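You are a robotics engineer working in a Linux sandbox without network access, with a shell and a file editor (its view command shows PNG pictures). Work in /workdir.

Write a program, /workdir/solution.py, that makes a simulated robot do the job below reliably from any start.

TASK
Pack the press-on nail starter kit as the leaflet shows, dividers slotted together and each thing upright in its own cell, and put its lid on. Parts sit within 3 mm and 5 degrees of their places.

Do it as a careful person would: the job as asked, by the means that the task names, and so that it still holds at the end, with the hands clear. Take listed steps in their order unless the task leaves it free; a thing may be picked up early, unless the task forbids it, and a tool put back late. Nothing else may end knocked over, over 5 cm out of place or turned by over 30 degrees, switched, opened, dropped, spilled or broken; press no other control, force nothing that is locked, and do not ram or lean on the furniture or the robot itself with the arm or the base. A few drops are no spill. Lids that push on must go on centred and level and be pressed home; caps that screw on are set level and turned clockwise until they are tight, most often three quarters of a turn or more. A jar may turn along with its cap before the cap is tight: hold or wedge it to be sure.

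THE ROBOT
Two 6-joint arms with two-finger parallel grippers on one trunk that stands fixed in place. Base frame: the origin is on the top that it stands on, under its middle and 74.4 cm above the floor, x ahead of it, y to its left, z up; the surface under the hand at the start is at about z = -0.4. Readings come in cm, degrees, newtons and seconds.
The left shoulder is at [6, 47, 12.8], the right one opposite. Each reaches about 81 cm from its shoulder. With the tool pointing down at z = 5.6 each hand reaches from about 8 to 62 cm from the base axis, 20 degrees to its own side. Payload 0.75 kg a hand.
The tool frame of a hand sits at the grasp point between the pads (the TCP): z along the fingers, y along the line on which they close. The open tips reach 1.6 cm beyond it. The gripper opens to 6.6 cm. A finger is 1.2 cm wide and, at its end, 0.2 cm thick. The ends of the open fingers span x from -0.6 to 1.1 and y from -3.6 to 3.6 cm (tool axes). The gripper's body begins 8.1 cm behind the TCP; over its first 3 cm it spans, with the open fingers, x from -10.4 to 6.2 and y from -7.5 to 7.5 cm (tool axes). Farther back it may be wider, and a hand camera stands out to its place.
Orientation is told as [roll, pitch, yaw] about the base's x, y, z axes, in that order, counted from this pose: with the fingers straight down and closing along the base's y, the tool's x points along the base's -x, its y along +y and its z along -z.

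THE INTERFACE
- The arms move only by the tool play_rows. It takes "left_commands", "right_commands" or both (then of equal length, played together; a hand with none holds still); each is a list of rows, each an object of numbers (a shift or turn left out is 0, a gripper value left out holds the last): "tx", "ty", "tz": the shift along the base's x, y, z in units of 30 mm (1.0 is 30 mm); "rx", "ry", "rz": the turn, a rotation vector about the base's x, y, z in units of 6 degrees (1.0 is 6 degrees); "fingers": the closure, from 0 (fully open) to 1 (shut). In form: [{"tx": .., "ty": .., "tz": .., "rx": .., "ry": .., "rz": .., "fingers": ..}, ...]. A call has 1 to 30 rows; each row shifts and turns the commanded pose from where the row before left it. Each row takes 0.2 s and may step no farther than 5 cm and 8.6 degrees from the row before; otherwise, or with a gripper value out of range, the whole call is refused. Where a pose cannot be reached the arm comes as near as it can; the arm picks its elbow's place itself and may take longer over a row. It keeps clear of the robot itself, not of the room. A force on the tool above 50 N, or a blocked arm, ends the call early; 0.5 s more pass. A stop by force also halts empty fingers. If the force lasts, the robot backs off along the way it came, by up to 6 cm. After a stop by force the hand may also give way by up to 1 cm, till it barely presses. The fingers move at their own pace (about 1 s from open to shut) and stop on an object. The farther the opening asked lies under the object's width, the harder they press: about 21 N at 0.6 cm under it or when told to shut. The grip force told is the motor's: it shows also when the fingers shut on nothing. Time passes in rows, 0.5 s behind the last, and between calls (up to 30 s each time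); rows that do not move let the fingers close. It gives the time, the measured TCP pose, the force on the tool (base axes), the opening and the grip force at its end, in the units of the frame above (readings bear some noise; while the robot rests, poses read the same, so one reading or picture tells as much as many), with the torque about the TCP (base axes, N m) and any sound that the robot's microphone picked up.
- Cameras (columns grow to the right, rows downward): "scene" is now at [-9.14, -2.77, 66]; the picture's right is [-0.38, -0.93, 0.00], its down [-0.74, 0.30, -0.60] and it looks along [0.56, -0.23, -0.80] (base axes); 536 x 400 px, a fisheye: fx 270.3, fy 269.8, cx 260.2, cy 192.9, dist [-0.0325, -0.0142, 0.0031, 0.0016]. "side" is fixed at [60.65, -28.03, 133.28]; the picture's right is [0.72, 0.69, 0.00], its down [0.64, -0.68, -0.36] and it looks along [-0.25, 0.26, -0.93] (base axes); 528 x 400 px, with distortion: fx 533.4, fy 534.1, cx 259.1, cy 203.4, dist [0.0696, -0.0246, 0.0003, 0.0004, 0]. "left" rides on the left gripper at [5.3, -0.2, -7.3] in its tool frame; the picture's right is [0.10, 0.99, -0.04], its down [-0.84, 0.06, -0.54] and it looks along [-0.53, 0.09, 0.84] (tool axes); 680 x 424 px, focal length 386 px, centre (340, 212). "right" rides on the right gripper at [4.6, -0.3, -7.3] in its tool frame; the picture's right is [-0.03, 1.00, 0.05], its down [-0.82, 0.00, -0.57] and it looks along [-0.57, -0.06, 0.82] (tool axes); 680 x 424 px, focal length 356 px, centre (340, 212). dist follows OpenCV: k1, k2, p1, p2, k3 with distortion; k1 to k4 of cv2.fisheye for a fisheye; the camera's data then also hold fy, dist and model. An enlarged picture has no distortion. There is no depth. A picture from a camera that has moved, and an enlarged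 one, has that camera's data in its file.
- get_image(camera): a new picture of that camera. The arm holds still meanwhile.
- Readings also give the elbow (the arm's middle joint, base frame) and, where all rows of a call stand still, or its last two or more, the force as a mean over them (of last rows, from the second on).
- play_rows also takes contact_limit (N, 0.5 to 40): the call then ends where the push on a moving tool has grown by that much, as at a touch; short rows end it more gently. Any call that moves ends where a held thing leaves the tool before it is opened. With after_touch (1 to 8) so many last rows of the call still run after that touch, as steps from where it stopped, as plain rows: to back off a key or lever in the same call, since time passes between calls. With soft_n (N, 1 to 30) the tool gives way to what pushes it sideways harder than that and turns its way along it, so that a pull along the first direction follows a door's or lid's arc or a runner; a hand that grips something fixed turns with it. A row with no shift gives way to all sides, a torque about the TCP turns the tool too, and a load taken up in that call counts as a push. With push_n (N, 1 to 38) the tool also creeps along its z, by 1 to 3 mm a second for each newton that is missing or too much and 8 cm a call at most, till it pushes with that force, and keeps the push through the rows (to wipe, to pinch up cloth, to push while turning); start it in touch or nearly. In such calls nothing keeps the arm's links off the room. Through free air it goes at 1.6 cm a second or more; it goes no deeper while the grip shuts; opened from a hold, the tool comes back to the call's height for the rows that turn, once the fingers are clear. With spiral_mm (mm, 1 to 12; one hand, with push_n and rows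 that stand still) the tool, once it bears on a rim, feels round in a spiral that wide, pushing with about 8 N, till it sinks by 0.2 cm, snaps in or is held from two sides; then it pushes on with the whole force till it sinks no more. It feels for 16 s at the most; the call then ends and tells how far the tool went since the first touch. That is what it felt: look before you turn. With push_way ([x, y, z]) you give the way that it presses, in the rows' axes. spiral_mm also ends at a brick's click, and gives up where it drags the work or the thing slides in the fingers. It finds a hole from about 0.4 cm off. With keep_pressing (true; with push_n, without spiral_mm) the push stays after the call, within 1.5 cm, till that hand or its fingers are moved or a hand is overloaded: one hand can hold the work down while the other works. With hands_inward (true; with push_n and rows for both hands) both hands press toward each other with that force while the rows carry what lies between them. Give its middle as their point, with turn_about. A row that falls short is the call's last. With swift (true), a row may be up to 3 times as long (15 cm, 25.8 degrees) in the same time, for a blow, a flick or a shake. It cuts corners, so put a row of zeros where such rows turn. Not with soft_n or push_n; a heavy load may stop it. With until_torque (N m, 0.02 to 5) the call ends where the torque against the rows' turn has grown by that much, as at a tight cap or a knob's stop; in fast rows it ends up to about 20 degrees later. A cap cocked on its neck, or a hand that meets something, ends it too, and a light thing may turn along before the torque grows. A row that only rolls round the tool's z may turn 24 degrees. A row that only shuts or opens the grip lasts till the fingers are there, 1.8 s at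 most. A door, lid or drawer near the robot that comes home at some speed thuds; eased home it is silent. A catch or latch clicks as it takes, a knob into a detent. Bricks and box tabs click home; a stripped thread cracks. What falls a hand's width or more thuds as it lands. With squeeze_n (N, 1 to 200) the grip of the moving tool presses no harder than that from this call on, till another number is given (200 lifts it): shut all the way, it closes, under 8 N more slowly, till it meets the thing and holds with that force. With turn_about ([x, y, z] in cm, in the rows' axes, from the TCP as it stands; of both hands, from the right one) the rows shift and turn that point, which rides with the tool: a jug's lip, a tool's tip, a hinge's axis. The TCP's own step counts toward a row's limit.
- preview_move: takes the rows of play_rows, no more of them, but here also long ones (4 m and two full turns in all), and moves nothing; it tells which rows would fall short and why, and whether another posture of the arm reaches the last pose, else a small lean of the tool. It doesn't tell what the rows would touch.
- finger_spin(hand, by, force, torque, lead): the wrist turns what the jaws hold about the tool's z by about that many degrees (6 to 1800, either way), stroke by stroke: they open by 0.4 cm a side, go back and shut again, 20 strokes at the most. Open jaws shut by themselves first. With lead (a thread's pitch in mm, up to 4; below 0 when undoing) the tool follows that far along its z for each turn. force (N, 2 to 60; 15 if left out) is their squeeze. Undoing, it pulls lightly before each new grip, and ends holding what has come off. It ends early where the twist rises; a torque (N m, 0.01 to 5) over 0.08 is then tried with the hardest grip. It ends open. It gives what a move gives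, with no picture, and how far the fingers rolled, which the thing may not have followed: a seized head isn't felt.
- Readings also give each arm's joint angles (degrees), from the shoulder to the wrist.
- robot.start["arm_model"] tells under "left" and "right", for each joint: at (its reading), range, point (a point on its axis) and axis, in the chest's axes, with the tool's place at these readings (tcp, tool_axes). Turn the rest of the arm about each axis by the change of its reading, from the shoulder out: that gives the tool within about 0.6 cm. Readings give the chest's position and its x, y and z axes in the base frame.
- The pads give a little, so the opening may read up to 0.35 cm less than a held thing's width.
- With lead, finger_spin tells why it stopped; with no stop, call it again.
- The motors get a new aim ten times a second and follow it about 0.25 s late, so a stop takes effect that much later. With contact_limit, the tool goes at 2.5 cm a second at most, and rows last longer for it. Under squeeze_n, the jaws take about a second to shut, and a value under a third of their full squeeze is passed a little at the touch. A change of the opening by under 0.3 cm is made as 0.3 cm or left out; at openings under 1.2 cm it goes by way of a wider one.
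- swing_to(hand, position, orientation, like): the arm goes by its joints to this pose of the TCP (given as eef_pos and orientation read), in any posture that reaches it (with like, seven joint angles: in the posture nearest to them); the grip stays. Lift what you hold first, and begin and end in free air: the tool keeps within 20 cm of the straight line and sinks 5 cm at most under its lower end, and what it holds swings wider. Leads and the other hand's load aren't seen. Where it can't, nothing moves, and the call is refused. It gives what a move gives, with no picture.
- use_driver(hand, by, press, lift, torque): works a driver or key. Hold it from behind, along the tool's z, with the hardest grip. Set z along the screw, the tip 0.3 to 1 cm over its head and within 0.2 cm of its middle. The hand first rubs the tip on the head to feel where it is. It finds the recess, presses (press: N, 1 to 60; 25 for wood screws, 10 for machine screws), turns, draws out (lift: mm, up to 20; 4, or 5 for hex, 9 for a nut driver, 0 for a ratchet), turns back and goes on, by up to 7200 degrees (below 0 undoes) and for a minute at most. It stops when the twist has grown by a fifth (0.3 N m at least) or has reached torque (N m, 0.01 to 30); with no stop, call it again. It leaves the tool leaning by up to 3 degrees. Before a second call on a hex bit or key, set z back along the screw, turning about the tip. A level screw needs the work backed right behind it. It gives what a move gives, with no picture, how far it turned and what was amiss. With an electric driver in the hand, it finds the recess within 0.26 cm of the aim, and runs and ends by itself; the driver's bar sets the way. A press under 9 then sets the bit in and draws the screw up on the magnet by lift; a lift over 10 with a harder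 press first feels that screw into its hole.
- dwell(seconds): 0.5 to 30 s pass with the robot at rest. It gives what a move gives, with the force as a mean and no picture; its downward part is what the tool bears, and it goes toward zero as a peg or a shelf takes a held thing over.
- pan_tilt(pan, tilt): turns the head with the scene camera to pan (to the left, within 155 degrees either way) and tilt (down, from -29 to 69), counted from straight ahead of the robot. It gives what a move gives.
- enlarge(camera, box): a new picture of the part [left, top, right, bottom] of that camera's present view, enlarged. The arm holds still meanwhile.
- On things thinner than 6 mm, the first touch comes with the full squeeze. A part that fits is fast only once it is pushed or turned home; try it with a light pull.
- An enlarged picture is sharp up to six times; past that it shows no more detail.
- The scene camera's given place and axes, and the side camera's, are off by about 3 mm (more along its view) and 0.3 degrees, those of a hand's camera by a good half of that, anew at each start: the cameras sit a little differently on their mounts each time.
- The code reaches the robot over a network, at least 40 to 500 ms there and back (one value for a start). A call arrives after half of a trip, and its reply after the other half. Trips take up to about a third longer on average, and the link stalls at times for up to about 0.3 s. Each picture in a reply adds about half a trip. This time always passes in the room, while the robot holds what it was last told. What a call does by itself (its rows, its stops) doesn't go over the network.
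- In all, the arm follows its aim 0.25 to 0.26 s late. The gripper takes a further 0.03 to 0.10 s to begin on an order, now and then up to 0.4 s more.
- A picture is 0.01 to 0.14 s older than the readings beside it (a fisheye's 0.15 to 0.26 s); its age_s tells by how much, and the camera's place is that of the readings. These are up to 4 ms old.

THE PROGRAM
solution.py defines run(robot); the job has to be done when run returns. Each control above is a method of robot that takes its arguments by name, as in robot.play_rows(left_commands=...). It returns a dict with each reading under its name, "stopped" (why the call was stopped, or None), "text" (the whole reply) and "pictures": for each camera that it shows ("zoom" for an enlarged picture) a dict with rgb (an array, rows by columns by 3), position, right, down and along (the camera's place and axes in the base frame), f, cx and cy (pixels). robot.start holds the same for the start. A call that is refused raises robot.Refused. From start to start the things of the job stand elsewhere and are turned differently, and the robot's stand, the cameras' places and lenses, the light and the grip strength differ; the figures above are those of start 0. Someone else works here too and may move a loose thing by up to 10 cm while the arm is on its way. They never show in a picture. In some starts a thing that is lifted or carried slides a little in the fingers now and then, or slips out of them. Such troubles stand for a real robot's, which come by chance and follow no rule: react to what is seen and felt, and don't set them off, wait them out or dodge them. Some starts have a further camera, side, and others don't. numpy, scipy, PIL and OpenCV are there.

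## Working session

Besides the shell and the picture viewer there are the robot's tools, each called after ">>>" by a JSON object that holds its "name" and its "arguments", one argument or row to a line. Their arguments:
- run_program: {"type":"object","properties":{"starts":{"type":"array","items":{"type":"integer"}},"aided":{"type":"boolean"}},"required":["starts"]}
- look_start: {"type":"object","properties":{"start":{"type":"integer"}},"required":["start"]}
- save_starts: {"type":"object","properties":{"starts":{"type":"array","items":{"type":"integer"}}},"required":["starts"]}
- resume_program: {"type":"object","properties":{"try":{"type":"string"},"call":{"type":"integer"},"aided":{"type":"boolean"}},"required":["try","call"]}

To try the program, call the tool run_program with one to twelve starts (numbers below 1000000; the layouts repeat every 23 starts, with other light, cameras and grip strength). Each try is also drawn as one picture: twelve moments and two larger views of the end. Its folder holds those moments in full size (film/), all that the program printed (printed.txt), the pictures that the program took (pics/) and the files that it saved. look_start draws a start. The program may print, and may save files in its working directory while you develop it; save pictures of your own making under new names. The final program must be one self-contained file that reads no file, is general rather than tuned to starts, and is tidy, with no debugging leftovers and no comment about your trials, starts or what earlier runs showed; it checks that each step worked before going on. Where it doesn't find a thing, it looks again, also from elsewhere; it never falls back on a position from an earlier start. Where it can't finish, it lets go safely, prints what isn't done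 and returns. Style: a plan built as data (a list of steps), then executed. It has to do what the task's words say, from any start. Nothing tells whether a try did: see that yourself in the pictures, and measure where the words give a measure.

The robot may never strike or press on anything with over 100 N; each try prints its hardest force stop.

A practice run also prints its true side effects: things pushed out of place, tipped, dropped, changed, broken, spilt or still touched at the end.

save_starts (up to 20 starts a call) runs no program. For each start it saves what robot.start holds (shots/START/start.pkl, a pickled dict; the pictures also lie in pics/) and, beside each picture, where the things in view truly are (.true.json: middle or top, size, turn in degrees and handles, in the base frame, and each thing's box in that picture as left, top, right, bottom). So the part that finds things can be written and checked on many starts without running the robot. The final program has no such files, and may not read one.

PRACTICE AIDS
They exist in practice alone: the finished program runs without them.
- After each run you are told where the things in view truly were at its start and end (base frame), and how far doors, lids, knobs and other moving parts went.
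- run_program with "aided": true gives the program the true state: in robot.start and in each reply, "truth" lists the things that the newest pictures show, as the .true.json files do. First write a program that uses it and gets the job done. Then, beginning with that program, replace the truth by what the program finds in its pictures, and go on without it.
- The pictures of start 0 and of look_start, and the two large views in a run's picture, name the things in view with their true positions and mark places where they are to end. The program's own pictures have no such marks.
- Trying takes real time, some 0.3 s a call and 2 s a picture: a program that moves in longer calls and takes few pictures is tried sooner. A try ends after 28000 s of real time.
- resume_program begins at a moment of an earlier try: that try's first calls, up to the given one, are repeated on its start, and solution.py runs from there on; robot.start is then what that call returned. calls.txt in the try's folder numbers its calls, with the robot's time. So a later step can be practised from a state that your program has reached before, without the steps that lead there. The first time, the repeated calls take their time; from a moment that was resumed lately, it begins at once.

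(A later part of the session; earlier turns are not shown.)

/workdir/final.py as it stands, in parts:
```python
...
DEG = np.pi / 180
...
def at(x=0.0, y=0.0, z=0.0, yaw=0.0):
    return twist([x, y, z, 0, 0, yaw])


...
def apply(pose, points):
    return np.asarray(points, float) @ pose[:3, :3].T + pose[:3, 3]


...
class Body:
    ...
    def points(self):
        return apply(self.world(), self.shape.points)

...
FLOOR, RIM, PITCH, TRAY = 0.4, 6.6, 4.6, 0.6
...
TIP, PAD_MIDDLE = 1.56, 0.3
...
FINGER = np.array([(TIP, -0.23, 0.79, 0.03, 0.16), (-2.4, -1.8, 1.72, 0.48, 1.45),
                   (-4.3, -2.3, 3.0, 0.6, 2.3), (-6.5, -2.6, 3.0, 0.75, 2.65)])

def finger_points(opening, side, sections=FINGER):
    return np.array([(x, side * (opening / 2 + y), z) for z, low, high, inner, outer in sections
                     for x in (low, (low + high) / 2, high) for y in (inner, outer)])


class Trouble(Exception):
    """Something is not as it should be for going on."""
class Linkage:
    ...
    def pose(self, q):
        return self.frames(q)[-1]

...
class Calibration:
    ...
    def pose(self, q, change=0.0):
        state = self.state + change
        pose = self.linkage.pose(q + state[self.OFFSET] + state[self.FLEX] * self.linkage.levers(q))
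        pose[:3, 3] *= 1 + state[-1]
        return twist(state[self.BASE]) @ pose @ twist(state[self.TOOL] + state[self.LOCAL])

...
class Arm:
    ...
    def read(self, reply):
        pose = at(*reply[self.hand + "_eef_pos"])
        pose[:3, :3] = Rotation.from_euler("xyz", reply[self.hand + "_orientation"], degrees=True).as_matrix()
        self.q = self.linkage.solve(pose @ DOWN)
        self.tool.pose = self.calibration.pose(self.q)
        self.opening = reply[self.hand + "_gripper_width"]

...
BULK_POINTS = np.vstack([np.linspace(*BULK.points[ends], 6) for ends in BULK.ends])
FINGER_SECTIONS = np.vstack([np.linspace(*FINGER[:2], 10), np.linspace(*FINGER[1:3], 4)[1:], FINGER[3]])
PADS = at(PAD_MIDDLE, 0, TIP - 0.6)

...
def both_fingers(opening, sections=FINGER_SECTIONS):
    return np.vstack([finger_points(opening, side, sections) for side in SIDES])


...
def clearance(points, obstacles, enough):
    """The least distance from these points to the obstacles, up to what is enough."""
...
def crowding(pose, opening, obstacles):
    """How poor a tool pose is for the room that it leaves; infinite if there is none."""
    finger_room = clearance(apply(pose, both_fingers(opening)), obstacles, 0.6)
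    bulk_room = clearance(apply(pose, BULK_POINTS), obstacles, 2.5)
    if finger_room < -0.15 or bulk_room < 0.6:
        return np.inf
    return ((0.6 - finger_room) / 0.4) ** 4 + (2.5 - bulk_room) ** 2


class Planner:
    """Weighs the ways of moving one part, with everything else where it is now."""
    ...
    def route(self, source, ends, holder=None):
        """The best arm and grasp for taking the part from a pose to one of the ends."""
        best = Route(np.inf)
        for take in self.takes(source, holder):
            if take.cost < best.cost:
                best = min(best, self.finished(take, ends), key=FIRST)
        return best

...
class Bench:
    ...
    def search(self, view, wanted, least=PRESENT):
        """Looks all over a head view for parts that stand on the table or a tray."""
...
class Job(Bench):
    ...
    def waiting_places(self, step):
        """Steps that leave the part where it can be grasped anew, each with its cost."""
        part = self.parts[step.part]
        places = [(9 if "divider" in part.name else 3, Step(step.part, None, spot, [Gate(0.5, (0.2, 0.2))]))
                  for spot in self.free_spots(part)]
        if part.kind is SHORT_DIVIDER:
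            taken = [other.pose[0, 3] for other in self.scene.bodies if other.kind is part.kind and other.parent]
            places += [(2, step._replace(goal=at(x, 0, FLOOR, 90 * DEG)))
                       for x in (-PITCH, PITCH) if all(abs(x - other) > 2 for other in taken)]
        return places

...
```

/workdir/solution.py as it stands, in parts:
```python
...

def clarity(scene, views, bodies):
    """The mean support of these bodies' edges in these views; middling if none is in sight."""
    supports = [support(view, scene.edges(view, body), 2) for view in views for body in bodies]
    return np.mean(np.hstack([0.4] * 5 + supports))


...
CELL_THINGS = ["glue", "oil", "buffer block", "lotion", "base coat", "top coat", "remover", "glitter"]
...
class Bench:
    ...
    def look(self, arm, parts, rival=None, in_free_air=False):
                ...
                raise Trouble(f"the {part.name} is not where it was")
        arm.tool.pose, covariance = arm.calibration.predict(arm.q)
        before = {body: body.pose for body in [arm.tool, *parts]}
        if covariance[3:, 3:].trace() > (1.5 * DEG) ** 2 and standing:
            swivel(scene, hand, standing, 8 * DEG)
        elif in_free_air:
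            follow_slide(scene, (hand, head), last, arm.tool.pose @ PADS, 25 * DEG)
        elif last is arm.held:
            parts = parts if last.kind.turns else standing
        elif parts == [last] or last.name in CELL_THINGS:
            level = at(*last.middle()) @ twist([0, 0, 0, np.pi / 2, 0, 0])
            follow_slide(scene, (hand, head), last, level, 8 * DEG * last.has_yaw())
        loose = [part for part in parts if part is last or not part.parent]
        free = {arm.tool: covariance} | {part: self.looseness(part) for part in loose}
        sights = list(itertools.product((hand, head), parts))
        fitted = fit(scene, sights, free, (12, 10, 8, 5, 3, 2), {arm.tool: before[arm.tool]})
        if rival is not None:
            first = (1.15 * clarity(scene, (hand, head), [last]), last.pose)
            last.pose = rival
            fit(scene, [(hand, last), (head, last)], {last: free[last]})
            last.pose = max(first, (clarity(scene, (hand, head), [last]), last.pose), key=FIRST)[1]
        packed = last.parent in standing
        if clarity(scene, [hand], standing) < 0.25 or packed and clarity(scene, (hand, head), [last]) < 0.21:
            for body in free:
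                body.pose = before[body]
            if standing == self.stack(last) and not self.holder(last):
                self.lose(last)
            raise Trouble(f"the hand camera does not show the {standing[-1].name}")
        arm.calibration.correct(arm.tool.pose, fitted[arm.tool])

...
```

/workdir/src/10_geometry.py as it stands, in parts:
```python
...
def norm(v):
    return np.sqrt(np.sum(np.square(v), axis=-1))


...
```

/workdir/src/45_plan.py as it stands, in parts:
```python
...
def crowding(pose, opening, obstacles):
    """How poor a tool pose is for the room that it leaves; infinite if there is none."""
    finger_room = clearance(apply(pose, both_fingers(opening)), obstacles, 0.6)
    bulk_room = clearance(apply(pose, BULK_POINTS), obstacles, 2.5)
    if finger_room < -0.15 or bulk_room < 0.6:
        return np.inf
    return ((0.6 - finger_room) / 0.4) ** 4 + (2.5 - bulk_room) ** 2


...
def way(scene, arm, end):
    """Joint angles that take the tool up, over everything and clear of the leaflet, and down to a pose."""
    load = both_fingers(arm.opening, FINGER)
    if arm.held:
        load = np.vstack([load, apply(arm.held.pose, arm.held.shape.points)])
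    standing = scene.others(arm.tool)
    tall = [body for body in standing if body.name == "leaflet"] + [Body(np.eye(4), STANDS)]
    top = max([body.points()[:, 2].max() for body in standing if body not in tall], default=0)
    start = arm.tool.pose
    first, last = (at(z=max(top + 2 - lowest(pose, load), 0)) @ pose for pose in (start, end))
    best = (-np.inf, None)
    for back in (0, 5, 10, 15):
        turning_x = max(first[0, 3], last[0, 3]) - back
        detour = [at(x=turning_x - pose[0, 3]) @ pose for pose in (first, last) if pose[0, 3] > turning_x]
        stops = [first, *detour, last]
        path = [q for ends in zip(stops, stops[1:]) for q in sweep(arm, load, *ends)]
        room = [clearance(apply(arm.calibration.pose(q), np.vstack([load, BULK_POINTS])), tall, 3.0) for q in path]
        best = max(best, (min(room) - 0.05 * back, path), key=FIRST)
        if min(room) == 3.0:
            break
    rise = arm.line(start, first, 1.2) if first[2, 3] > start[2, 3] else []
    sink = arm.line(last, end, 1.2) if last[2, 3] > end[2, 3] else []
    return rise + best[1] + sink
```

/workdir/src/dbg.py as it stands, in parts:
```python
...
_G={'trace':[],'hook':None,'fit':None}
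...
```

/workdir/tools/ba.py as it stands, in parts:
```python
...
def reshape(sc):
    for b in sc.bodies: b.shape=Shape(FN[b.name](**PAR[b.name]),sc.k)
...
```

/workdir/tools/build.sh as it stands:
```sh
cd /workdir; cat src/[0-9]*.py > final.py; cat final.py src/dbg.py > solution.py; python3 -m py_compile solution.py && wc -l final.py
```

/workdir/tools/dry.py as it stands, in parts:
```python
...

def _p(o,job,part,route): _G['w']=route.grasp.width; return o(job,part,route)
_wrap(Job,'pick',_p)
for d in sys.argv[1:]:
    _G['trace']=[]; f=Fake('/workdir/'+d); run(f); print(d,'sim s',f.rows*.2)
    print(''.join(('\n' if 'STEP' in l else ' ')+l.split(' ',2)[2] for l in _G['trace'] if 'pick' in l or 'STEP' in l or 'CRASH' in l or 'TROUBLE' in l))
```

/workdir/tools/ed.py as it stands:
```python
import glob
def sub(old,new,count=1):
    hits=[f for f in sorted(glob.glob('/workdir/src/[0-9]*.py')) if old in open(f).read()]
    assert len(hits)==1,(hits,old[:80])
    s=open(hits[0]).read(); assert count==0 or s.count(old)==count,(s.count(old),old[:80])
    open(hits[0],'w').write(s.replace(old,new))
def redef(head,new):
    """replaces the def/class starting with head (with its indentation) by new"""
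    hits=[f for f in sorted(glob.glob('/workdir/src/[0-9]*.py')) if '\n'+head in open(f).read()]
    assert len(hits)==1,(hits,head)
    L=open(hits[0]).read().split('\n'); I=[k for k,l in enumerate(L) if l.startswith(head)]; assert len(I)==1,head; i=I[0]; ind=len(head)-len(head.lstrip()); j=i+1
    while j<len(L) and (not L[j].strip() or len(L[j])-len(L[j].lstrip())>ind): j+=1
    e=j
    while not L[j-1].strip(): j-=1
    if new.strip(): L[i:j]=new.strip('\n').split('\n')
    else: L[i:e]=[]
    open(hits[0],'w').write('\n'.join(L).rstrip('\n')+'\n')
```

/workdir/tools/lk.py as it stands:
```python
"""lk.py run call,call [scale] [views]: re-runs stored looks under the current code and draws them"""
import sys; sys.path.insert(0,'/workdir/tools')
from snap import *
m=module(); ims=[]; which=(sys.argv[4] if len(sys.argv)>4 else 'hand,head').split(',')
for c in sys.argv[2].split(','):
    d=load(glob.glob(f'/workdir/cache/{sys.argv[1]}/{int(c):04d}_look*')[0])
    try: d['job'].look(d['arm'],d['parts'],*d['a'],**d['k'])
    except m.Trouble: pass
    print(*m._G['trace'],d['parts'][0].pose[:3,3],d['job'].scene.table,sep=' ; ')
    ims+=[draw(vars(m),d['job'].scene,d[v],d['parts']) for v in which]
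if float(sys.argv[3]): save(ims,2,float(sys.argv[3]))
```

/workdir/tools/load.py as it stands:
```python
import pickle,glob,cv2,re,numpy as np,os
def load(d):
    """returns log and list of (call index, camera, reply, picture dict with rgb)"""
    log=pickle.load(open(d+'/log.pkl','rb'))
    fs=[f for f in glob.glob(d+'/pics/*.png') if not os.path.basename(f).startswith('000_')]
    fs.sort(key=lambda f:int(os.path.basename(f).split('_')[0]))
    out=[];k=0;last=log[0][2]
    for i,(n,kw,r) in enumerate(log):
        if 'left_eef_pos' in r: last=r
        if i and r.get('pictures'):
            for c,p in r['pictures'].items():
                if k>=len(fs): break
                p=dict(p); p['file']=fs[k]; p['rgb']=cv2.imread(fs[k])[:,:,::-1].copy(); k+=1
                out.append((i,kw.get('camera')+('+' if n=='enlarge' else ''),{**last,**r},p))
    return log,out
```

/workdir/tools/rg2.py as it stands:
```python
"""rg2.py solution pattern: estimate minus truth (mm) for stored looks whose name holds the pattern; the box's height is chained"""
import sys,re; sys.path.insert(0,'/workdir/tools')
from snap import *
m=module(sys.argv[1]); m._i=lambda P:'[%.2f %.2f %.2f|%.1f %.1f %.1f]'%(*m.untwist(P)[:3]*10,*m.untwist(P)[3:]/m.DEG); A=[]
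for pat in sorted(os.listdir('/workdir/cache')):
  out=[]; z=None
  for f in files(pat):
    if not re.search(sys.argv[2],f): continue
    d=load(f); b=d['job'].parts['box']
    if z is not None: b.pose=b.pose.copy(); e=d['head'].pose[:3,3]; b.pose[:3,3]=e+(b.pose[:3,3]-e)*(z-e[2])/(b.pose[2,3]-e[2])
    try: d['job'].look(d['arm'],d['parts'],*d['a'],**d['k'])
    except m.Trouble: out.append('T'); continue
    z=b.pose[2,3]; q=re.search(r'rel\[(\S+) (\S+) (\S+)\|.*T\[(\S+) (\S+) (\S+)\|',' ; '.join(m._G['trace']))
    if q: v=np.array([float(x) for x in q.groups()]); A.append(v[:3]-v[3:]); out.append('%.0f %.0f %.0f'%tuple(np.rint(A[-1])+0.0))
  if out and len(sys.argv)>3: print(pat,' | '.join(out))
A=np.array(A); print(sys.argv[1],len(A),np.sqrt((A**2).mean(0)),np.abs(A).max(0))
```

```bash
cd /workdir && sh tools/build.sh && cp solution.py /tmp/a.py && cd tools && python3 - <<'E'
from ed import *
sub("        sights = list(itertools.product((hand, head), parts))\n",
"""        dividers = [part for part in scene.bodies
                    if part.parent in standing and "divider" in part.name and part not in [last, *self.astray]]
        sights = [*itertools.product((hand, head), parts), *itertools.product([hand], dividers)]
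""")
sub("if clarity(scene, [hand], standing) < 0.25 or packed and clarity(scene, (hand, head), [last]) < 0.21:",
"""if (clarity(scene, [hand], standing + dividers, 40 if arm.held else 5) < 0.25
                or packed and clarity(scene, (hand, head), [last]) < 0.21):""")
sub('''def clarity(scene, views, bodies):
    """The mean support of these bodies' edges in these views; middling if none is in sight."""''',
'''def clarity(scene, views, bodies, few=5):
    """The mean support of these bodies' edges in these views; middling if only a few points are in sight."""''')
sub("[0.4] * 5 + supports","[0.4] * few + supports")
E
cd .. && sh tools/build.sh && cp solution.py /tmp/b.py && for p in 'held2_(glue|oil|buf|lot|base|top|rem|gli)' 'free2_(glue|oil|buf|lot|base|top|rem|gli)' 'held2_short'; do (python3 tools/rg2.py /tmp/a.py "$p" & python3 tools/rg2.py /tmp/b.py "$p"; wait); done
```

```text
2050 final.py
2053 final.py
/tmp/a.py 236 [0.74 0.79 1.10] [2.54 2.84 3.82]
/tmp/b.py 236 [0.73 0.79 1.09] [2.52 2.85 3.62]
/tmp/a.py 78 [0.48 0.50 0.64] [1.06 1.41 1.04]
/tmp/b.py 78 [0.48 0.50 0.64] [1.06 1.41 1.06]
/tmp/a.py 100 [0.98 0.54 0.95] [3.74 1.94 4.18]
/tmp/b.py 100 [1.02 0.51 0.90] [3.61 1.29 2.56]
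```

```bash
cd /workdir && python3 tools/lk.py 021_start97 284,288,310 0; python3 tools/lk.py 021_start95 502,516 0; cat tools/p1.py
```

```text
284  look [3 2 1|0 0 0] box 66/64 p53 buf 75/- rel[-4 -2 50|0 0 0] ; [28.40 -3.59 -0.52] ; -0.5
288  look [-2 -1 -1|0 0 0] box 53/68 p59 buf 22/- rel[4 0 6|0 0 0] ; [28.41 -3.47 -0.57] ; -0.5
310  look  box 51/68 p56 buf 22/- rel[-1 1 3|0 0 0] ; [28.41 -3.55 -0.55] ; -0.5
502  look  box 11/67 p58 upp 77/82 rel[0 1 18|0 0 0] ; [31.82 -1.30 -0.59] ; -0.5
516  look  box 10/68 p58 upp 77/81 rel[0 1 19|0 0 0] ; [31.82 -1.30 -0.59] ; -0.5
"""plans for the stored tumbled parts, and for flat dividers"""
import sys,time; sys.path.insert(0,'/workdir/tools')
from snap import *
m=module()
class Got(Exception): pass
def show(job,step):
    t=time.time(); R=[]
    job.pick=lambda p,r:R.append(r); job.hand_over=lambda p,r:R.append(r); job.seat=lambda a,s,g:R.append(s.base)
    try: job.carry_out(step)
    except m.Trouble as e: R.append(str(e))
    f=lambda r:'%s c%.1f tilt %.0f z%.1f lean %.0f>%.0f q%s'%(r.arm.hand,r.cost,np.arccos(np.clip(-r.grasp.pose[2,2],-1,1))/m.DEG,(r.grasp.pose@m.PADS)[2,3],np.arccos(-(r.source@r.grasp.pose)[2,2]*.99999)/m.DEG,np.arccos(-(r.destination@r.grasp.pose)[2,2]*.99999)/m.DEG,(r.arm.calibration.solve((r.source if r.before else r.destination)@r.grasp.pose)[3:]/m.DEG).astype(int)) if isinstance(r,m.Route) else r
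    print(step.part,*map(f,R),'%.0fs'%(time.time()-t),sep=' | ')
for a in '11:355 11:454 12:341 13:874 15:852 16:957 17:357 18:841'.split():
    r,c=a.split(':'); d=load(f'/workdir/cache/017_start{r}/{int(c):04d}_hunt.pkl'); job,part,views=d['job'],d['part'],d['views']; m._G['job']=job; job.head.reference=views[0]
    S=m.Sightings(job.scene,part,copy.deepcopy(views[0]))
    for v in views[1:]: S.add(v)
    S.pin_down(S.likeliest(m.apply(d['guess'],part.shape.middle),[]),d['guess']); job.scene.bodies.append(part); job.astray.add(part)
    show(job,m.Step(*d['steps'][part.name]))
for n in ('long divider','short divider 1'):
  for yaw,s in ((0,1),(70,-1),(130,1)):
    d=load(f'/workdir/cache/017_start11/0264_hunt.pkl'); job=d['job']; job.head.reference=d['views'][0]; p=job.parts[n]; p.attach(None); p.pose=m.at(18,20,0.2,yaw*m.DEG)@m.twist([0,0,0,s*np.pi/2,0,0]); show(job,m.Step(*d['steps'][n]))
```

```bash
cd /workdir/tools && python3 - <<'E'
from ed import *
redef("def finger_points(",'''
def finger_points(opening, side, sections=FINGER):
    z, low, high, inner, outer = np.transpose(sections)
    return np.vstack([np.c_[x, side * (opening / 2 + y), z] for x in (low, (low + high) / 2, high)
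                      for y in (inner, outer)])
''')
sub("PADS = at(PAD_MIDDLE","FINE_SECTIONS = np.vstack([np.linspace(*ends, 70) for ends in zip(FINGER, FINGER[1:])])\nPADS = at(PAD_MIDDLE")
sub("""    bulk_room = clearance(apply(pose, BULK_POINTS), obstacles, 2.5)
""","""    if -0.15 < finger_room < 0.4:
        # A thin wall may pass between the first, sparse points.
        finger_room = clearance(apply(pose, both_fingers(opening, FINE_SECTIONS)), obstacles, finger_room)
    bulk_room = clearance(apply(pose, BULK_POINTS), obstacles, 2.5)
""")
sub("""            taken = [other.pose[0, 3] for other in self.scene.bodies if other.kind is part.kind and other.parent]
""","""            taken = [other.pose for other in self.scene.bodies if other.kind is part.kind and other.parent]
""")
sub("for x in (-PITCH, PITCH) if all(abs(x - other) > 2 for other in taken)]","for x in (-PITCH, PITCH) if all(abs(x - pose[0, 3]) > 2 for pose in [step.goal, *taken])]")
s=open('dry.py').read()
s=s.replace("def _p(o,job,part,route): _G['w']=route.grasp.width; return o(job,part,route)",
"""def _p(o,job,part,route):
    _G['w']=route.grasp.width; ob=Planner(job.scene,job.arms,part).obstacles
    r=[clearance(apply(P@route.grasp.pose,both_fingers(route.grasp.opening,FINE_SECTIONS)),ob,.6) for P in (route.source,route.destination)]
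    _G.setdefault('room',[]).append(f"{part.name[:3]}{route.arm.hand[0].upper()}{np.arccos(min(1,-route.grasp.pose[2,2]))/DEG:.0f}"+(f"c{route.cost:.0f}" if route.cost>4 else '')+('(%.2f %.2f)'%tuple(r) if min(r)<.12 else ''))
    return o(job,part,route)""")
s=s.replace("_G['trace']=[]; f=","_G['trace']=[]; _G['room']=[]; f=")
s=s.replace("    print(''.join(('\\n' if","    print(*_G['room'],*[l for l in _G['trace'] if 'CRASH' in l or 'TROUBLE' in l])\n    if os.environ.get('V'): print(''.join(('\\n' if")
open('dry.py','w').write(s)
E
cd .. && sh tools/build.sh && grep -n "taken" -A1 final.py | head -20; (python3 tools/dry.py runs/021_start9[2-9] runs/016_start{8,9,10} > /tmp/d1 2>&1 & python3 tools/dry.py runs/017_start* runs/019_start19 runs/020_start22 > /tmp/d2 2>&1; wait); cat /tmp/d1 /tmp/d2 | grep -v ^wall | sed 's/ sim s.*//' | paste - - | sed 's/ [a-z]\{3\}[LR][0-9]*\b\( \|$\)/ ./g' | cut -c1-300
```

```text
2058 final.py
843:    A thin part is easily mistaken for a rim, so places near its last one are preferred.
844-    """
--
1947:            taken = [other.pose for other in self.scene.bodies if other.kind is part.kind and other.parent]
1948-            places += [(2, step._replace(goal=at(x, 0, FLOOR, 90 * DEG)))
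1949:                       for x in (-PITCH, PITCH) if all(abs(x - pose[0, 3]) > 2 for pose in [step.goal, *taken])]
1950-        return places
--
2026:        A step that fails for good is taken up again after the others, which may have been in its way.
2027-        """
runs/021_start92	lonL0 .shoL0 .gluL0 .bufL12 .basL12 .remL0 .uppR12 .bluR0 .
runs/021_start93	lonL0 .shoL24c6 .gluL0 .bufL24 .basL0 .remL12 gliL24c4 .redL0 .lidR0
runs/021_start94	lonL12 shoL24c6 .shoR12 .gluL0 .bufL0 .lotL34c4 .topL12 .gliL34c4 .redL0 .lidR0
runs/021_start95	lonL0 .shoL24 .gluL0 .bufL24 .basL12 .remL12 .uppR0 .bluR0 .
runs/021_start96	lonL24 shoL0c10 .shoL0c10 .shoL34c10(0.60 0.09) gluL12c5(0.60 0.12) .bufL0 .lotL0c5 .basL24c6(0.60 0.03) .remL34c6 gliL0c4 .uppR0 .bluR0 .
runs/021_start97	lonL12 .shoL24c5 .gluL0 .bufL24 .basL12 .remL12 .uppR0 .bluR0 .
runs/021_start98	lonL12 .shoL0 .shoL0 .oilL12 bufL34c5 lotL34c5 .topL12 .gliL34c5 .redR0 .lidR0
runs/021_start99	lonL0 .shoL0 .gluL0 .bufL12 .basL12 .remL0 .uppR24 .bluL0 .
runs/016_start8	lonR24 shoL24c8 .shoR24 shoL24c5 gluL34c4 .bufL0 .lotL0c5 .basL12 .remL24c5 .gliL0c4 .uppR0 .bluR0 .
runs/016_start9	lonL0 .shoL24 .gluL0 .bufL24 .basL12 .remL12 .uppR0 .bluR0 .
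runs/016_start10	lonL0 .shoL12 .gluL0 .bufL12 .basL12 .remL0 .uppR12 .bluL12 .
runs/017_start11	lonL0 .shoL0 .shoL0 .oilL12 bufL34c5 lotL24c4 .topL0 .gliL34 .redR0 .lidR0
runs/017_start12	lonL0 .shoL24c5 .gluL0 .bufL12 .basL12 .remL12 .uppR12 .bluR0c5 .
runs/017_start13	lonL0 .shoL24c10(0.60 0.08) .gluL12 .bufL24 .basL0 .remL24 gliL34c4 .redL0 .lidR12
runs/017_start14	lonL0 .shoL12 .gluL0 .bufL12 .basL12 .remL12 .uppR0 .bluL12c5 .
runs/017_start15	lonL12 shoL24c4 .shoR0 .gluL12 .bufL34c5 lotL34c6 .topL12 .gliL0 .uppR0 .bluR0 .
runs/017_start16	lonR12 shoL0c9 .shoR24 shoL0c9 .gluR34 oilL34c6 .lotL0c5 .basR34 topL34c6 .remR0 gliL12c5 .uppR0 .bluR0 .
runs/017_start17	lonL0 .shoL0 .gluL0 .bufL12 .basL12 .remL12 .uppR0 redR34c11 .bluR0 .
runs/017_start18	lonL12 shoL24c6 .shoR0 .gluL0 .bufL0 .lotL34c5 .topL12 .gliL34c5 .redR0 .lidR0
runs/017_start20	lonL0 .shoL0 .gluL0 .bufL12 .basL12 .remL12 .uppR0 .bluR0 .
runs/017_start21	lonL0 .shoL0 .gluL0 .bufL12 .basL12 .remL12 .uppR0 .bluR0 .
runs/019_start19	lonL12 .shoL24c5 .gluL12 .bufL24 .basL0 .remL12 gliL34c5 .redL0 .lidR0
runs/020_start22	lonL0 .shoL0 .gluL0 .bufL12 .basL12 .remL0 .uppR0 .bluL0 .
```

```bash
cd /workdir && ls runs/021_start92 runs/021_start92/film; cat runs/021_start92/printed.txt | cut -c1-300; cat tools/end.py
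```

```text
runs/021_start92:
calls.txt
film
film.png
log.pkl
pics
printed.txt
solution.py
trace.txt

runs/021_start92/film:
00_0s.png
01_57s.png
02_87s.png
03_127s.png
04_163s.png
05_229s.png
06_285s.png
07_396s.png
08_493s.png
09_682s.png
10_805s.png
11_928s.png
wall 1594 cpu 86
"""end.py runs/X...: true offsets (mm) from the goals at the end of aided runs; worst three"""
import pickle,sys,numpy as np
C=['glue','oil','buffer','lotion','base coat','top coat','remover','glitter']
G={n:[((k%4-1.5)*4.6,2.3-4.6*(k//4),.4)] for k,n in enumerate(C)}
G.update({'long':[(0,0,.4)],'short':[(x,0,.4) for x in(-4.6,0,4.6)],'upper':[(0,0,6.15)],'nail case':[(-4.55,0,6.95),(4.55,0,6.95)],'lid':[(0,0,7.5)]})
for d in sys.argv[1:]:
    L=pickle.load(open(d+'/log.pkl','rb')); E={}; b0=[t for t in L[0][2]['truth'] if 'kit box' in t['name']][0]
    for n,k,r in L[-130:]:
        T=r.get('truth',[]); B=[t for t in T if 'kit box' in t['name']]
        if not B: continue
        b=B[0]; s=b['size'][0]/19; F={k:t for t in T for k in C if k in t['name']}; a=np.radians(b['yaw']%180-180); R=np.array([[np.cos(a),-np.sin(a),0],[np.sin(a),np.cos(a),0],[0,0,1]])
        for t in T:
            for g in G:
                if g in t['name']:
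                    p=(np.r_[t['centre'][:2],t['foot_top_z'][0]]-np.r_[b['centre'][:2],b['foot_top_z'][0]])@R; e=[10*np.linalg.norm(p-s*np.array(q)) for q in G[g]]
                    E[g[:3]+str(np.argmin(e))]=(min(e),t.get('tilt',0),abs((t['yaw']-b['yaw']+45)%90-45)*(g not in C or g=='buffer'))
    w=sorted(E,key=lambda k:-E[k][0])[:3]
    print(d[5:],len(E),*['%s %.1f'%(k,E[k][0]) for k in w],'tilt',max(e[1] for e in E.values()),'yaw',max(e[2] for e in E.values()),'box moved %.1f'%np.linalg.norm(np.subtract(b['centre'],b0['centre'])))
```

```bash
cd /workdir/tools && python3 - <<'E'
from ed import *
sub("if -0.15 < finger_room < 0.4:","if -0.08 < finger_room < 0.4:")
sub("if finger_room < -0.15 or","if finger_room <= -0.08 or")
sub("    load = both_fingers(arm.opening, FINGER)\n","    load = np.vstack([both_fingers(arm.opening, FINGER), BULK_POINTS])\n")
sub("apply(arm.calibration.pose(q), np.vstack([load, BULK_POINTS]))","apply(arm.calibration.pose(q), load)")
E
cat > chk.py <<'E'
"""stdin lines: start boxx boxy yaw, then x y pairs of cell things (in order, any may be missing); the scale is fitted"""
import sys,numpy as np
G=np.array([((k%4-1.5)*4.6,2.3-4.6*(k//4)) for k in range(8)])
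for l in sys.stdin:
    v=np.array(l.split(),float); a=np.radians(v[3]); P=(v[4:].reshape(-1,2)-v[1:3])@np.array([[np.cos(a),-np.sin(a)],[np.sin(a),np.cos(a)]])
    k=np.linalg.norm(P[:,None]-G*.95,axis=2).argmin(1); s=np.sum(P*G[k])/np.sum(G[k]**2)
    print(int(v[0]),''.join(map(str,k)),'scale %.3f'%s,np.round(10*np.linalg.norm(P-s*G[k],axis=1),1))
E
python3 chk.py <<'E'
92 35.2 1.8 -92 37.7 8.3 37.4 3.9 37.2 -.4 37.1 -4.7 33.3 8.4 33.1 4.1 33.1 -.3 32.7 -4.4
93 31.8 -2.4 -101 35.4 3.9 34.6 -.6 33.7 -5 33 -9.4 31.1 4.7 30.3 .3 29.3 -4.1 28.4 -8.5
94 34.7 -2.6 -78 35.6 4.3 36.4 .1 37.4 -4.3 38.3 -8.6 31.3 3.3 32.1 -.9 33.1 -5.3
95 31.3 -1.1 -95.4 34.2 5.1 33.5 .9 33.2 -3.4 32.8 -7.8 29.9 5.4 29.5 1.2 29.1 -2.9 28.5 -7.3
96 37.8 -7.4 -89 39.8 -.8 39.8 -5.1 40 -9.5 40.1 -13.9 35.4 -1 35.5 -5.3 35.5 -9.6 35.6 -14
97 29.5 -2.7 -96 32.6 3.8 31.9 -.8 31.5 -5.3 31 -9.8 27.9 4.2 27.5 -.3 26.9 -4.8 26.5 -9.3
98 38.1 -1.7 -76 38.6 5.3 39.7 .9 40.5 -3.3 41.8 -7.5 34.5 4.3 35.4 0 37.5 -8.5
99 29.2 22.7 -95 32.1 28.9 31.6 24.5 31.1 20.2 30.8 15.9 27.8 29.3 27.4 25 26.9 20.6 26.4 16.4
E
cd ..; sh tools/build.sh; python3 tools/dry.py runs/021_start99
```

```text
92 01234567 scale 0.937 [1.7 0.4 0.8 0.4 0.7 0.8 1.3 2.2]
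93 01234567 scale 0.977 [1.5 1.7 1.3 2.8 2.3 2.9 1.6 1.3]
94 0123456 scale 0.956 [1.2 0.9 0.9 0.8 1.5 0.1 1.3]
95 01234567 scale 0.928 [1.7 1.5 0.4 1.3 1.4 1.3 1.8 0.8]
96 01234567 scale 0.949 [0.7 1.6 0.5 0.1 1.5 0.9 1.6 1.3]
97 01234567 scale 0.989 [1.3 1.6 1.  0.9 1.3 1.  1.3 0.6]
98 0123457 scale 0.950 [1.1 0.5 2.5 0.4 2.  1.2 1.1]
99 01234567 scale 0.943 [2.  1.8 1.7 1.3 2.  1.8 1.4 0.7]
2058 final.py
wall 28 cpu 40
runs/021_start99 sim s 500.0
lonL0 shoL0 shoL0 shoL0 gluL0 oilL0 bufL12 lotL24 basL12 topL0 remL0 gliL24 uppR24 redL0 bluL0 lidR24
```

```bash
cd /workdir && for s in 92 93 95 98; do grep -A1 letgo runs/021_start$s/trace.txt | grep -o -E "(glu|oil|buf|lot|bas|top|rem|gli)[^ ]*( [^ ]*\])? .*rel\[[^|]*" | sed -E 's/^(...).* ([0-9-]+\/[0-9-]+) rel\[/\1 \2 /' | tr '\n' ';'; echo; grep STOCK runs/021_start$s/trace.txt | grep gli | tail -1 | sed -E 's/\|[^]]*\]p0//g' | cut -c1-200; done; python3 - <<'E'
import re,glob,numpy as np,collections
A=collections.defaultdict(list)
for f in sorted(glob.glob('/workdir/runs/0[12][790]_*/trace.txt')):
    L=open(f).read().split('\n')
    for i,l in enumerate(L):
        if 'letgo' in l:
            for l2 in L[i+1:i+3]:
                q=re.search(r' (glu|oil|buf|lot|bas|top|rem|gli)\S*.* rel\[(\S+) (\S+) (\S+)\|.*T\[(\S+) (\S+) (\S+)\|',l2)
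                if q: A[f.split('/')[3]].append([float(x) for x in q.groups()[1:]]); A[q.group(1)].append(A[f.split('/')[3]][-1])
np.set_printoptions(precision=1,suppress=True)
for k in sorted(A):
    v=np.array(A[k]); v=v[np.abs(v).max(1)<6]
    if len(v)>5: print(k,len(v),'true mean',v[:,3:5].mean(0),'sd',v[:,3:5].std(0),'est-true',(v[:,:2]-v[:,3:5]).mean(0),(v[:,:2]-v[:,3:5]).std(0),'max',np.hypot(v[:,3],v[:,4]).max().round(1))
E
```

```text
glu 39/52 0 1 0;oil 51/65 0 0 0;buf 57/41 0 0 0;lot 58/59 0 0 0;bas 65/54 -1 1 0;top 56/78 -1 0 0;rem 71/81 1 2 0;gli 54/79 -1 -1 0;
448 STOCK missing [] moved [] glu[0 1 0 oil[0 0 0 buf[0 0 0 lot[0 0 0 bas[0 1 0 top[-1 0 0 rem[1 2 0 gli[-1 0 0
glu 43/40 -1 0 0;oil 48/- 0 1 0;buf 60/11 -2 -1 0;buf 56/61 1 1 0;lot 56/43 0 2 0;bas 50/54 -1 1 0;top 53/75 -1 2 0;rem 65/70 0 0 0;gli 47/70 0 0 0;
481 STOCK missing [] moved [] glu[-1 0 0 oil[0 1 0 buf[0 1 0 lot[0 2 0 bas[0 1 0 top[-1 2 0 rem[0 0 0 gli[-1 0 0
glu 38/30 0 1 0;oil 48/54 -1 -2 0;buf 42/- -3 0 0;buf 58/43 0 -1 0;lot 48/54 1 0 0;bas 53/57 0 0 0;top 58/74 0 1 0;rem 61/66 -1 1 0;gli 48/67 0 0 0;
488 STOCK missing [] moved [] glu[0 1 0 oil[-1 -2 0 buf[0 -1 0 lot[1 0 0 bas[0 1 0 top[0 2 0 rem[-1 1 0 gli[0 -1 0
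glu 44/39 -1 0 0;oil 48/46 1 0 0;buf 68/- -1 -2 0;lot 50/- 0 0 0;bas 55/60 -1 1 0;top 51/83 -1 1 0;rem 48/67 0 0 0;gli 46/67 -1 0 0;
764 STOCK missing [] moved [] glu[-1 0 0 oil[1 0 0 buf[-1 -2 0 lot[0 0 0 bas[-1 2 0 top[-1 1 0 rem[0 0 0 gli[-1 0 0
017_start11 8 true mean [-0.5  0.9] sd [0.7 1.2] est-true [ 0.  -0.2] [0.5 0.4] max 3.0
017_start12 7 true mean [0.3 0.1] sd [0.5 0.3] est-true [-0.1  0.3] [0.3 0.5] max 1.0
017_start13 10 true mean [0.1 0. ] sd [0.7 1.9] est-true [-0.2  0.1] [0.6 0.8] max 4.1
017_start15 8 true mean [ 0.4 -0.1] sd [0.9 0.9] est-true [-0.4  0.1] [0.5 0.8] max 2.0
017_start16 7 true mean [-0.1 -0.3] sd [0.3 0.9] est-true [0.1 0.4] [0.3 0.5] max 2.0
017_start17 8 true mean [0.  0.5] sd [0.5 1. ] est-true [ 0.  -0.1] [0.7 0.3] max 2.0
017_start18 7 true mean [0.3 0.3] sd [1.  0.7] est-true [-0.4 -0.1] [0.7 0.6] max 2.2
017_start20 7 true mean [0.3 0.9] sd [0.7 0.8] est-true [-0.1  0. ] [0.6 0. ] max 2.2
017_start21 8 true mean [-0.1 -0.2] sd [0.8 0.8] est-true [0.  0.4] [0.5 0.5] max 2.2
019_start19 8 true mean [-0.2  0.8] sd [0.4 0.7] est-true [ 0.  -0.2] [0.5 0.4] max 2.0
019_start34 8 true mean [0.6 0.5] sd [0.5 0.7] est-true [-0.5 -0.1] [0.5 0.3] max 1.4
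019_start35 8 true mean [0.1 0.2] sd [0.6 0.7] est-true [-0.1 -0.1] [0.3 0.3] max 1.4
019_start36 9 true mean [0.1 1. ] sd [0.7 0.5] est-true [-0.1 -0.3] [0.3 0.7] max 2.2
019_start37 8 true mean [-0.1  0.9] sd [0.8 0.8] est-true [ 0.1 -0.5] [0.6 0.7] max 2.2
020_start24 8 true mean [0.4 0.4] sd [0.5 0.5] est-true [-0.1  0. ] [0.3 0.7] max 1.0
020_start26 10 true mean [-0.2  0.9] sd [1.1 0.7] est-true [ 0.1 -0.4] [0.7 0.5] max 3.0
bas 14 true mean [0.2 0.8] sd [0.7 0.9] est-true [-0.5 -0.1] [0.6 0.6] max 2.2
buf 16 true mean [ 0.4 -0.1] sd [0.6 1.2] est-true [-0.2 -0.2] [0.6 0.6] max 3.0
gli 16 true mean [-0.4  0.2] sd [1.  0.5] est-true [0.1 0.1] [0.6 0.6] max 3.0
glu 17 true mean [-0.1  0.4] sd [0.7 1.5] est-true [ 0.1 -0.1] [0.6 0.7] max 4.1
lot 15 true mean [0.2 0.2] sd [0.5 0.8] est-true [-0.1 -0.2] [0.5 0.5] max 2.0
oil 15 true mean [0.1 0.4] sd [0.7 0.9] est-true [-0.2 -0.1] [0.5 0.6] max 2.2
rem 18 true mean [0.2 0.7] sd [0.7 0.7] est-true [-0.1  0. ] [0.4 0.5] max 2.2
top 18 true mean [-0.1  0.8] sd [0.7 0.8] est-true [0.1 0.2] [0.4 0.7] max 2.2
```

```bash
cd /workdir && for r in 021_start93 021_start95 021_start98 019_start36 020_start26 017_start13; do echo $r; sed -n '/STEP buffer/,/STEP lotion/p' runs/$r/trace.txt | grep -E "pick|rel\[[^ ]* [^ ]* -?[0-9]\|" | cut -c1-150; done
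```

```text
021_start93
254 pick left 2.11 tilt 24 (47 17 yaw -22 bend 86) (33 -5 yaw -11 bend 47)
277  look  box 50/75 p59 buf 25/- rel[2 1 4|0 0 0]
286  look  box 75/78 p66 buf[-1 2 0|0 0 -1] 60/11 rel[-2 -1 0|0 0 -1] col[90, 79]
286 pick right 0.00 tilt 0 (33 -5 yaw -12 bend 58) (33 -5 yaw -11 bend 59)
290  look  box 64/76 p64 buf 60/57 rel[-2 -1 0|0 0 -1] col[85, 82]
309  look  box 52/78 p65 buf 35/7 rel[0 0 3|0 0 0]
317  look  box 59/74 p62 buf 56/61 rel[1 1 0|0 0 0] col[89, 87]
021_start95
257 pick left 1.55 tilt 24 (35 24 yaw 8 bend 114) (34 -4 yaw -5 bend 54)
280  look  box 52/72 p62 buf 31/- rel[0 1 3|0 0 0]
289  look  box 67/74 p64 buf[0 3 0|0 0 -1] 42/- rel[-3 0 0|0 0 -1] col[70, 77]
289 pick right 0.01 tilt 0 (34 -3 yaw -6 bend 57) (34 -4 yaw -5 bend 58)
293  look  box 66/75 p65 buf[0 -2 0|0 0 1] 41/44 rel[-1 0 0|0 0 -1] col[80, 77]
312  look  box 54/73 p61 buf 23/- rel[-1 0 3|0 0 0]
320  look  box 66/73 p63 buf 58/43 rel[0 -1 0|0 0 0] col[74, 73]
021_start98
567 pick right 5.51 tilt 34 (32 14 yaw 84 bend 42) (40 -4 yaw 14 bend 75)
591  look [-1 1 -1|0 0 0] box 68/75 p60 buf 45/- rel[-2 3 4|1 0 0]
597  look  box 78/79 p64 buf[-2 1 0|0 0 0] 68/- rel[-1 -2 0|0 0 0] col[58, 55]
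019_start36
253 pick left 3.03 tilt 24 (42 16 yaw 19 bend 81) (41 -1 yaw -5 bend 43)
275  look  box 49/65 p59 buf[-1 0 0|0 1 0] 31/- rel[0 0 4|-1 0 0]T[-1 0 5|0]
281  look  box 72/65 p58 buf 55/43 rel[0 0 0|0 0 0]T[0 1 1|0] col[74, 82]
020_start26
500 pick left 1.51 tilt 24 (34 24 yaw 8 bend 114) (33 -3 yaw -6 bend 55)
536 pick left 0.00 tilt 90 (41 7 yaw 10 bend 56) (23 1 yaw 90 bend 97)
579  look  box 64/74 p64 buf 36/0 rel[0 -1 2|0 0 0]T[0 0 2|179]
586  look  box 64/74 p63 buf 47/41 rel[0 -1 0|0 0 0]T[0 0 0|180] col[53, 78]
017_start13
356 pick left 6.49 tilt 0 (42 15 yaw 20 bend 69) (32 -0 yaw -0 bend 48)
380 pick right 3.49 tilt 34 (32 -0 yaw 0 bend 67) (45 -3 yaw -4 bend 49)
403  look  box 56/68 p57 buf[1 0 -2|0 0 0] 34/- rel[-1 -2 4|0 0 0]T[0 1 4|1]
412  look  box 63/71 p57 buf[2 0 0|0 0 0] 49/- rel[0 2 0|0 0 0]T[0 3 1|0] col[49, 48]
412 pick right 4.02 tilt 34 (46 -3 yaw -4 bend 49) (45 -3 yaw -4 bend 50)
415  look  box 65/74 p60 buf 37/- rel[0 2 0|0 0 0]T[0 3 1|0] col[48, -1]
435  look  box 56/70 p58 buf 43/- rel[0 -1 3|0 0 0]T[0 0 3|1]
443  look  box 65/71 p57 buf 52/- rel[-1 1 0|0 0 0]T[0 1 1|0] col[52, 53]
```

```bash
cd /workdir && cp solution.py /tmp/a.py && cd tools && python3 - <<'E'
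from ed import *
sub("parts = parts if last.kind.turns else standing","parts = standing if last.name in CELL_THINGS else parts")
E
cd .. && sh tools/build.sh && cp solution.py /tmp/b.py && (python3 tools/rg2.py /tmp/a.py held2_buf v > /tmp/d1 & python3 tools/rg2.py /tmp/b.py held2_buf v > /tmp/d2; wait); paste /tmp/d1 /tmp/d2;  python3 tools/lk.py 021_start98 591 0;python3 tools/lk.py 021_start95 280,289,293,320 0.9 hand
```

```text
2058 final.py
015_start2 -1 1 0 | 0 1 0 | -1 0 0 | -1 0 0 | -1 1 -1 | 0 0 0 | -1 0 0 | -1 0 0	015_start2 -1 1 -1 | 0 1 0 | -1 0 0 | -1 0 0 | -1 1 -1 | 0 0 0 | 0 0 0 | 0 0 0
015_start3 1 0 0 | 0 0 0 | 1 0 -1 | 1 1 0	015_start3 1 0 0 | 0 0 0 | 1 0 -1 | 1 1 0
015_start7 0 0 -1 | 0 0 -1 | 0 1 -1 | 0 2 -1	015_start7 0 0 -1 | 0 0 -1 | 0 1 -1 | 0 2 -1
016_start1 0 0 -1 | 0 0 -1 | 0 0 0	016_start1 0 0 -1 | 0 0 -1 | 0 0 -1
016_start5 0 1 -1 | 1 1 -1 | 1 0 0	016_start5 0 1 -1 | 1 1 -1 | 1 0 0
019_start35 1 1 0 | 0 -1 0 | 0 -1 0	019_start35 1 1 0 | 0 -1 0 | 0 -1 0
019_start37 1 1 -1 | 1 0 -1 | 0 0 -1	019_start37 1 1 -1 | 1 0 -1 | 1 0 -1
/tmp/a.py 28 [0.60 0.58 0.64] [1.11 1.68 1.37]	/tmp/b.py 28 [0.58 0.61 0.69] [1.12 1.61 1.49]
591  look [-2 1 -1|0 0 0] box 68/75 p60 buf 33/- rel[-2 1 5|0 0 0] ; [37.70 -1.97 -0.54] ; -0.5
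280  look  box 52/71 p62 buf 21/- rel[0 1 3|0 0 0] ; [31.85 -1.29 -0.58] ; -0.5
289  look  box 66/75 p64 buf[0 3 0|0 0 -1] 42/- rel[-3 0 0|0 0 -1] col[70, 77] ; [31.85 -1.28 -0.57] ; -0.5
293  look  box 65/76 p65 buf[0 -2 0|0 0 1] 44/44 rel[-1 0 0|0 0 -1] col[80, 77] ; [31.85 -1.28 -0.58] ; -0.5
320  look  box 68/74 p63 buf 56/42 rel[0 -1 0|0 0 0] col[74, 73] ; [31.86 -1.28 -0.59] ; -0.5
written
```

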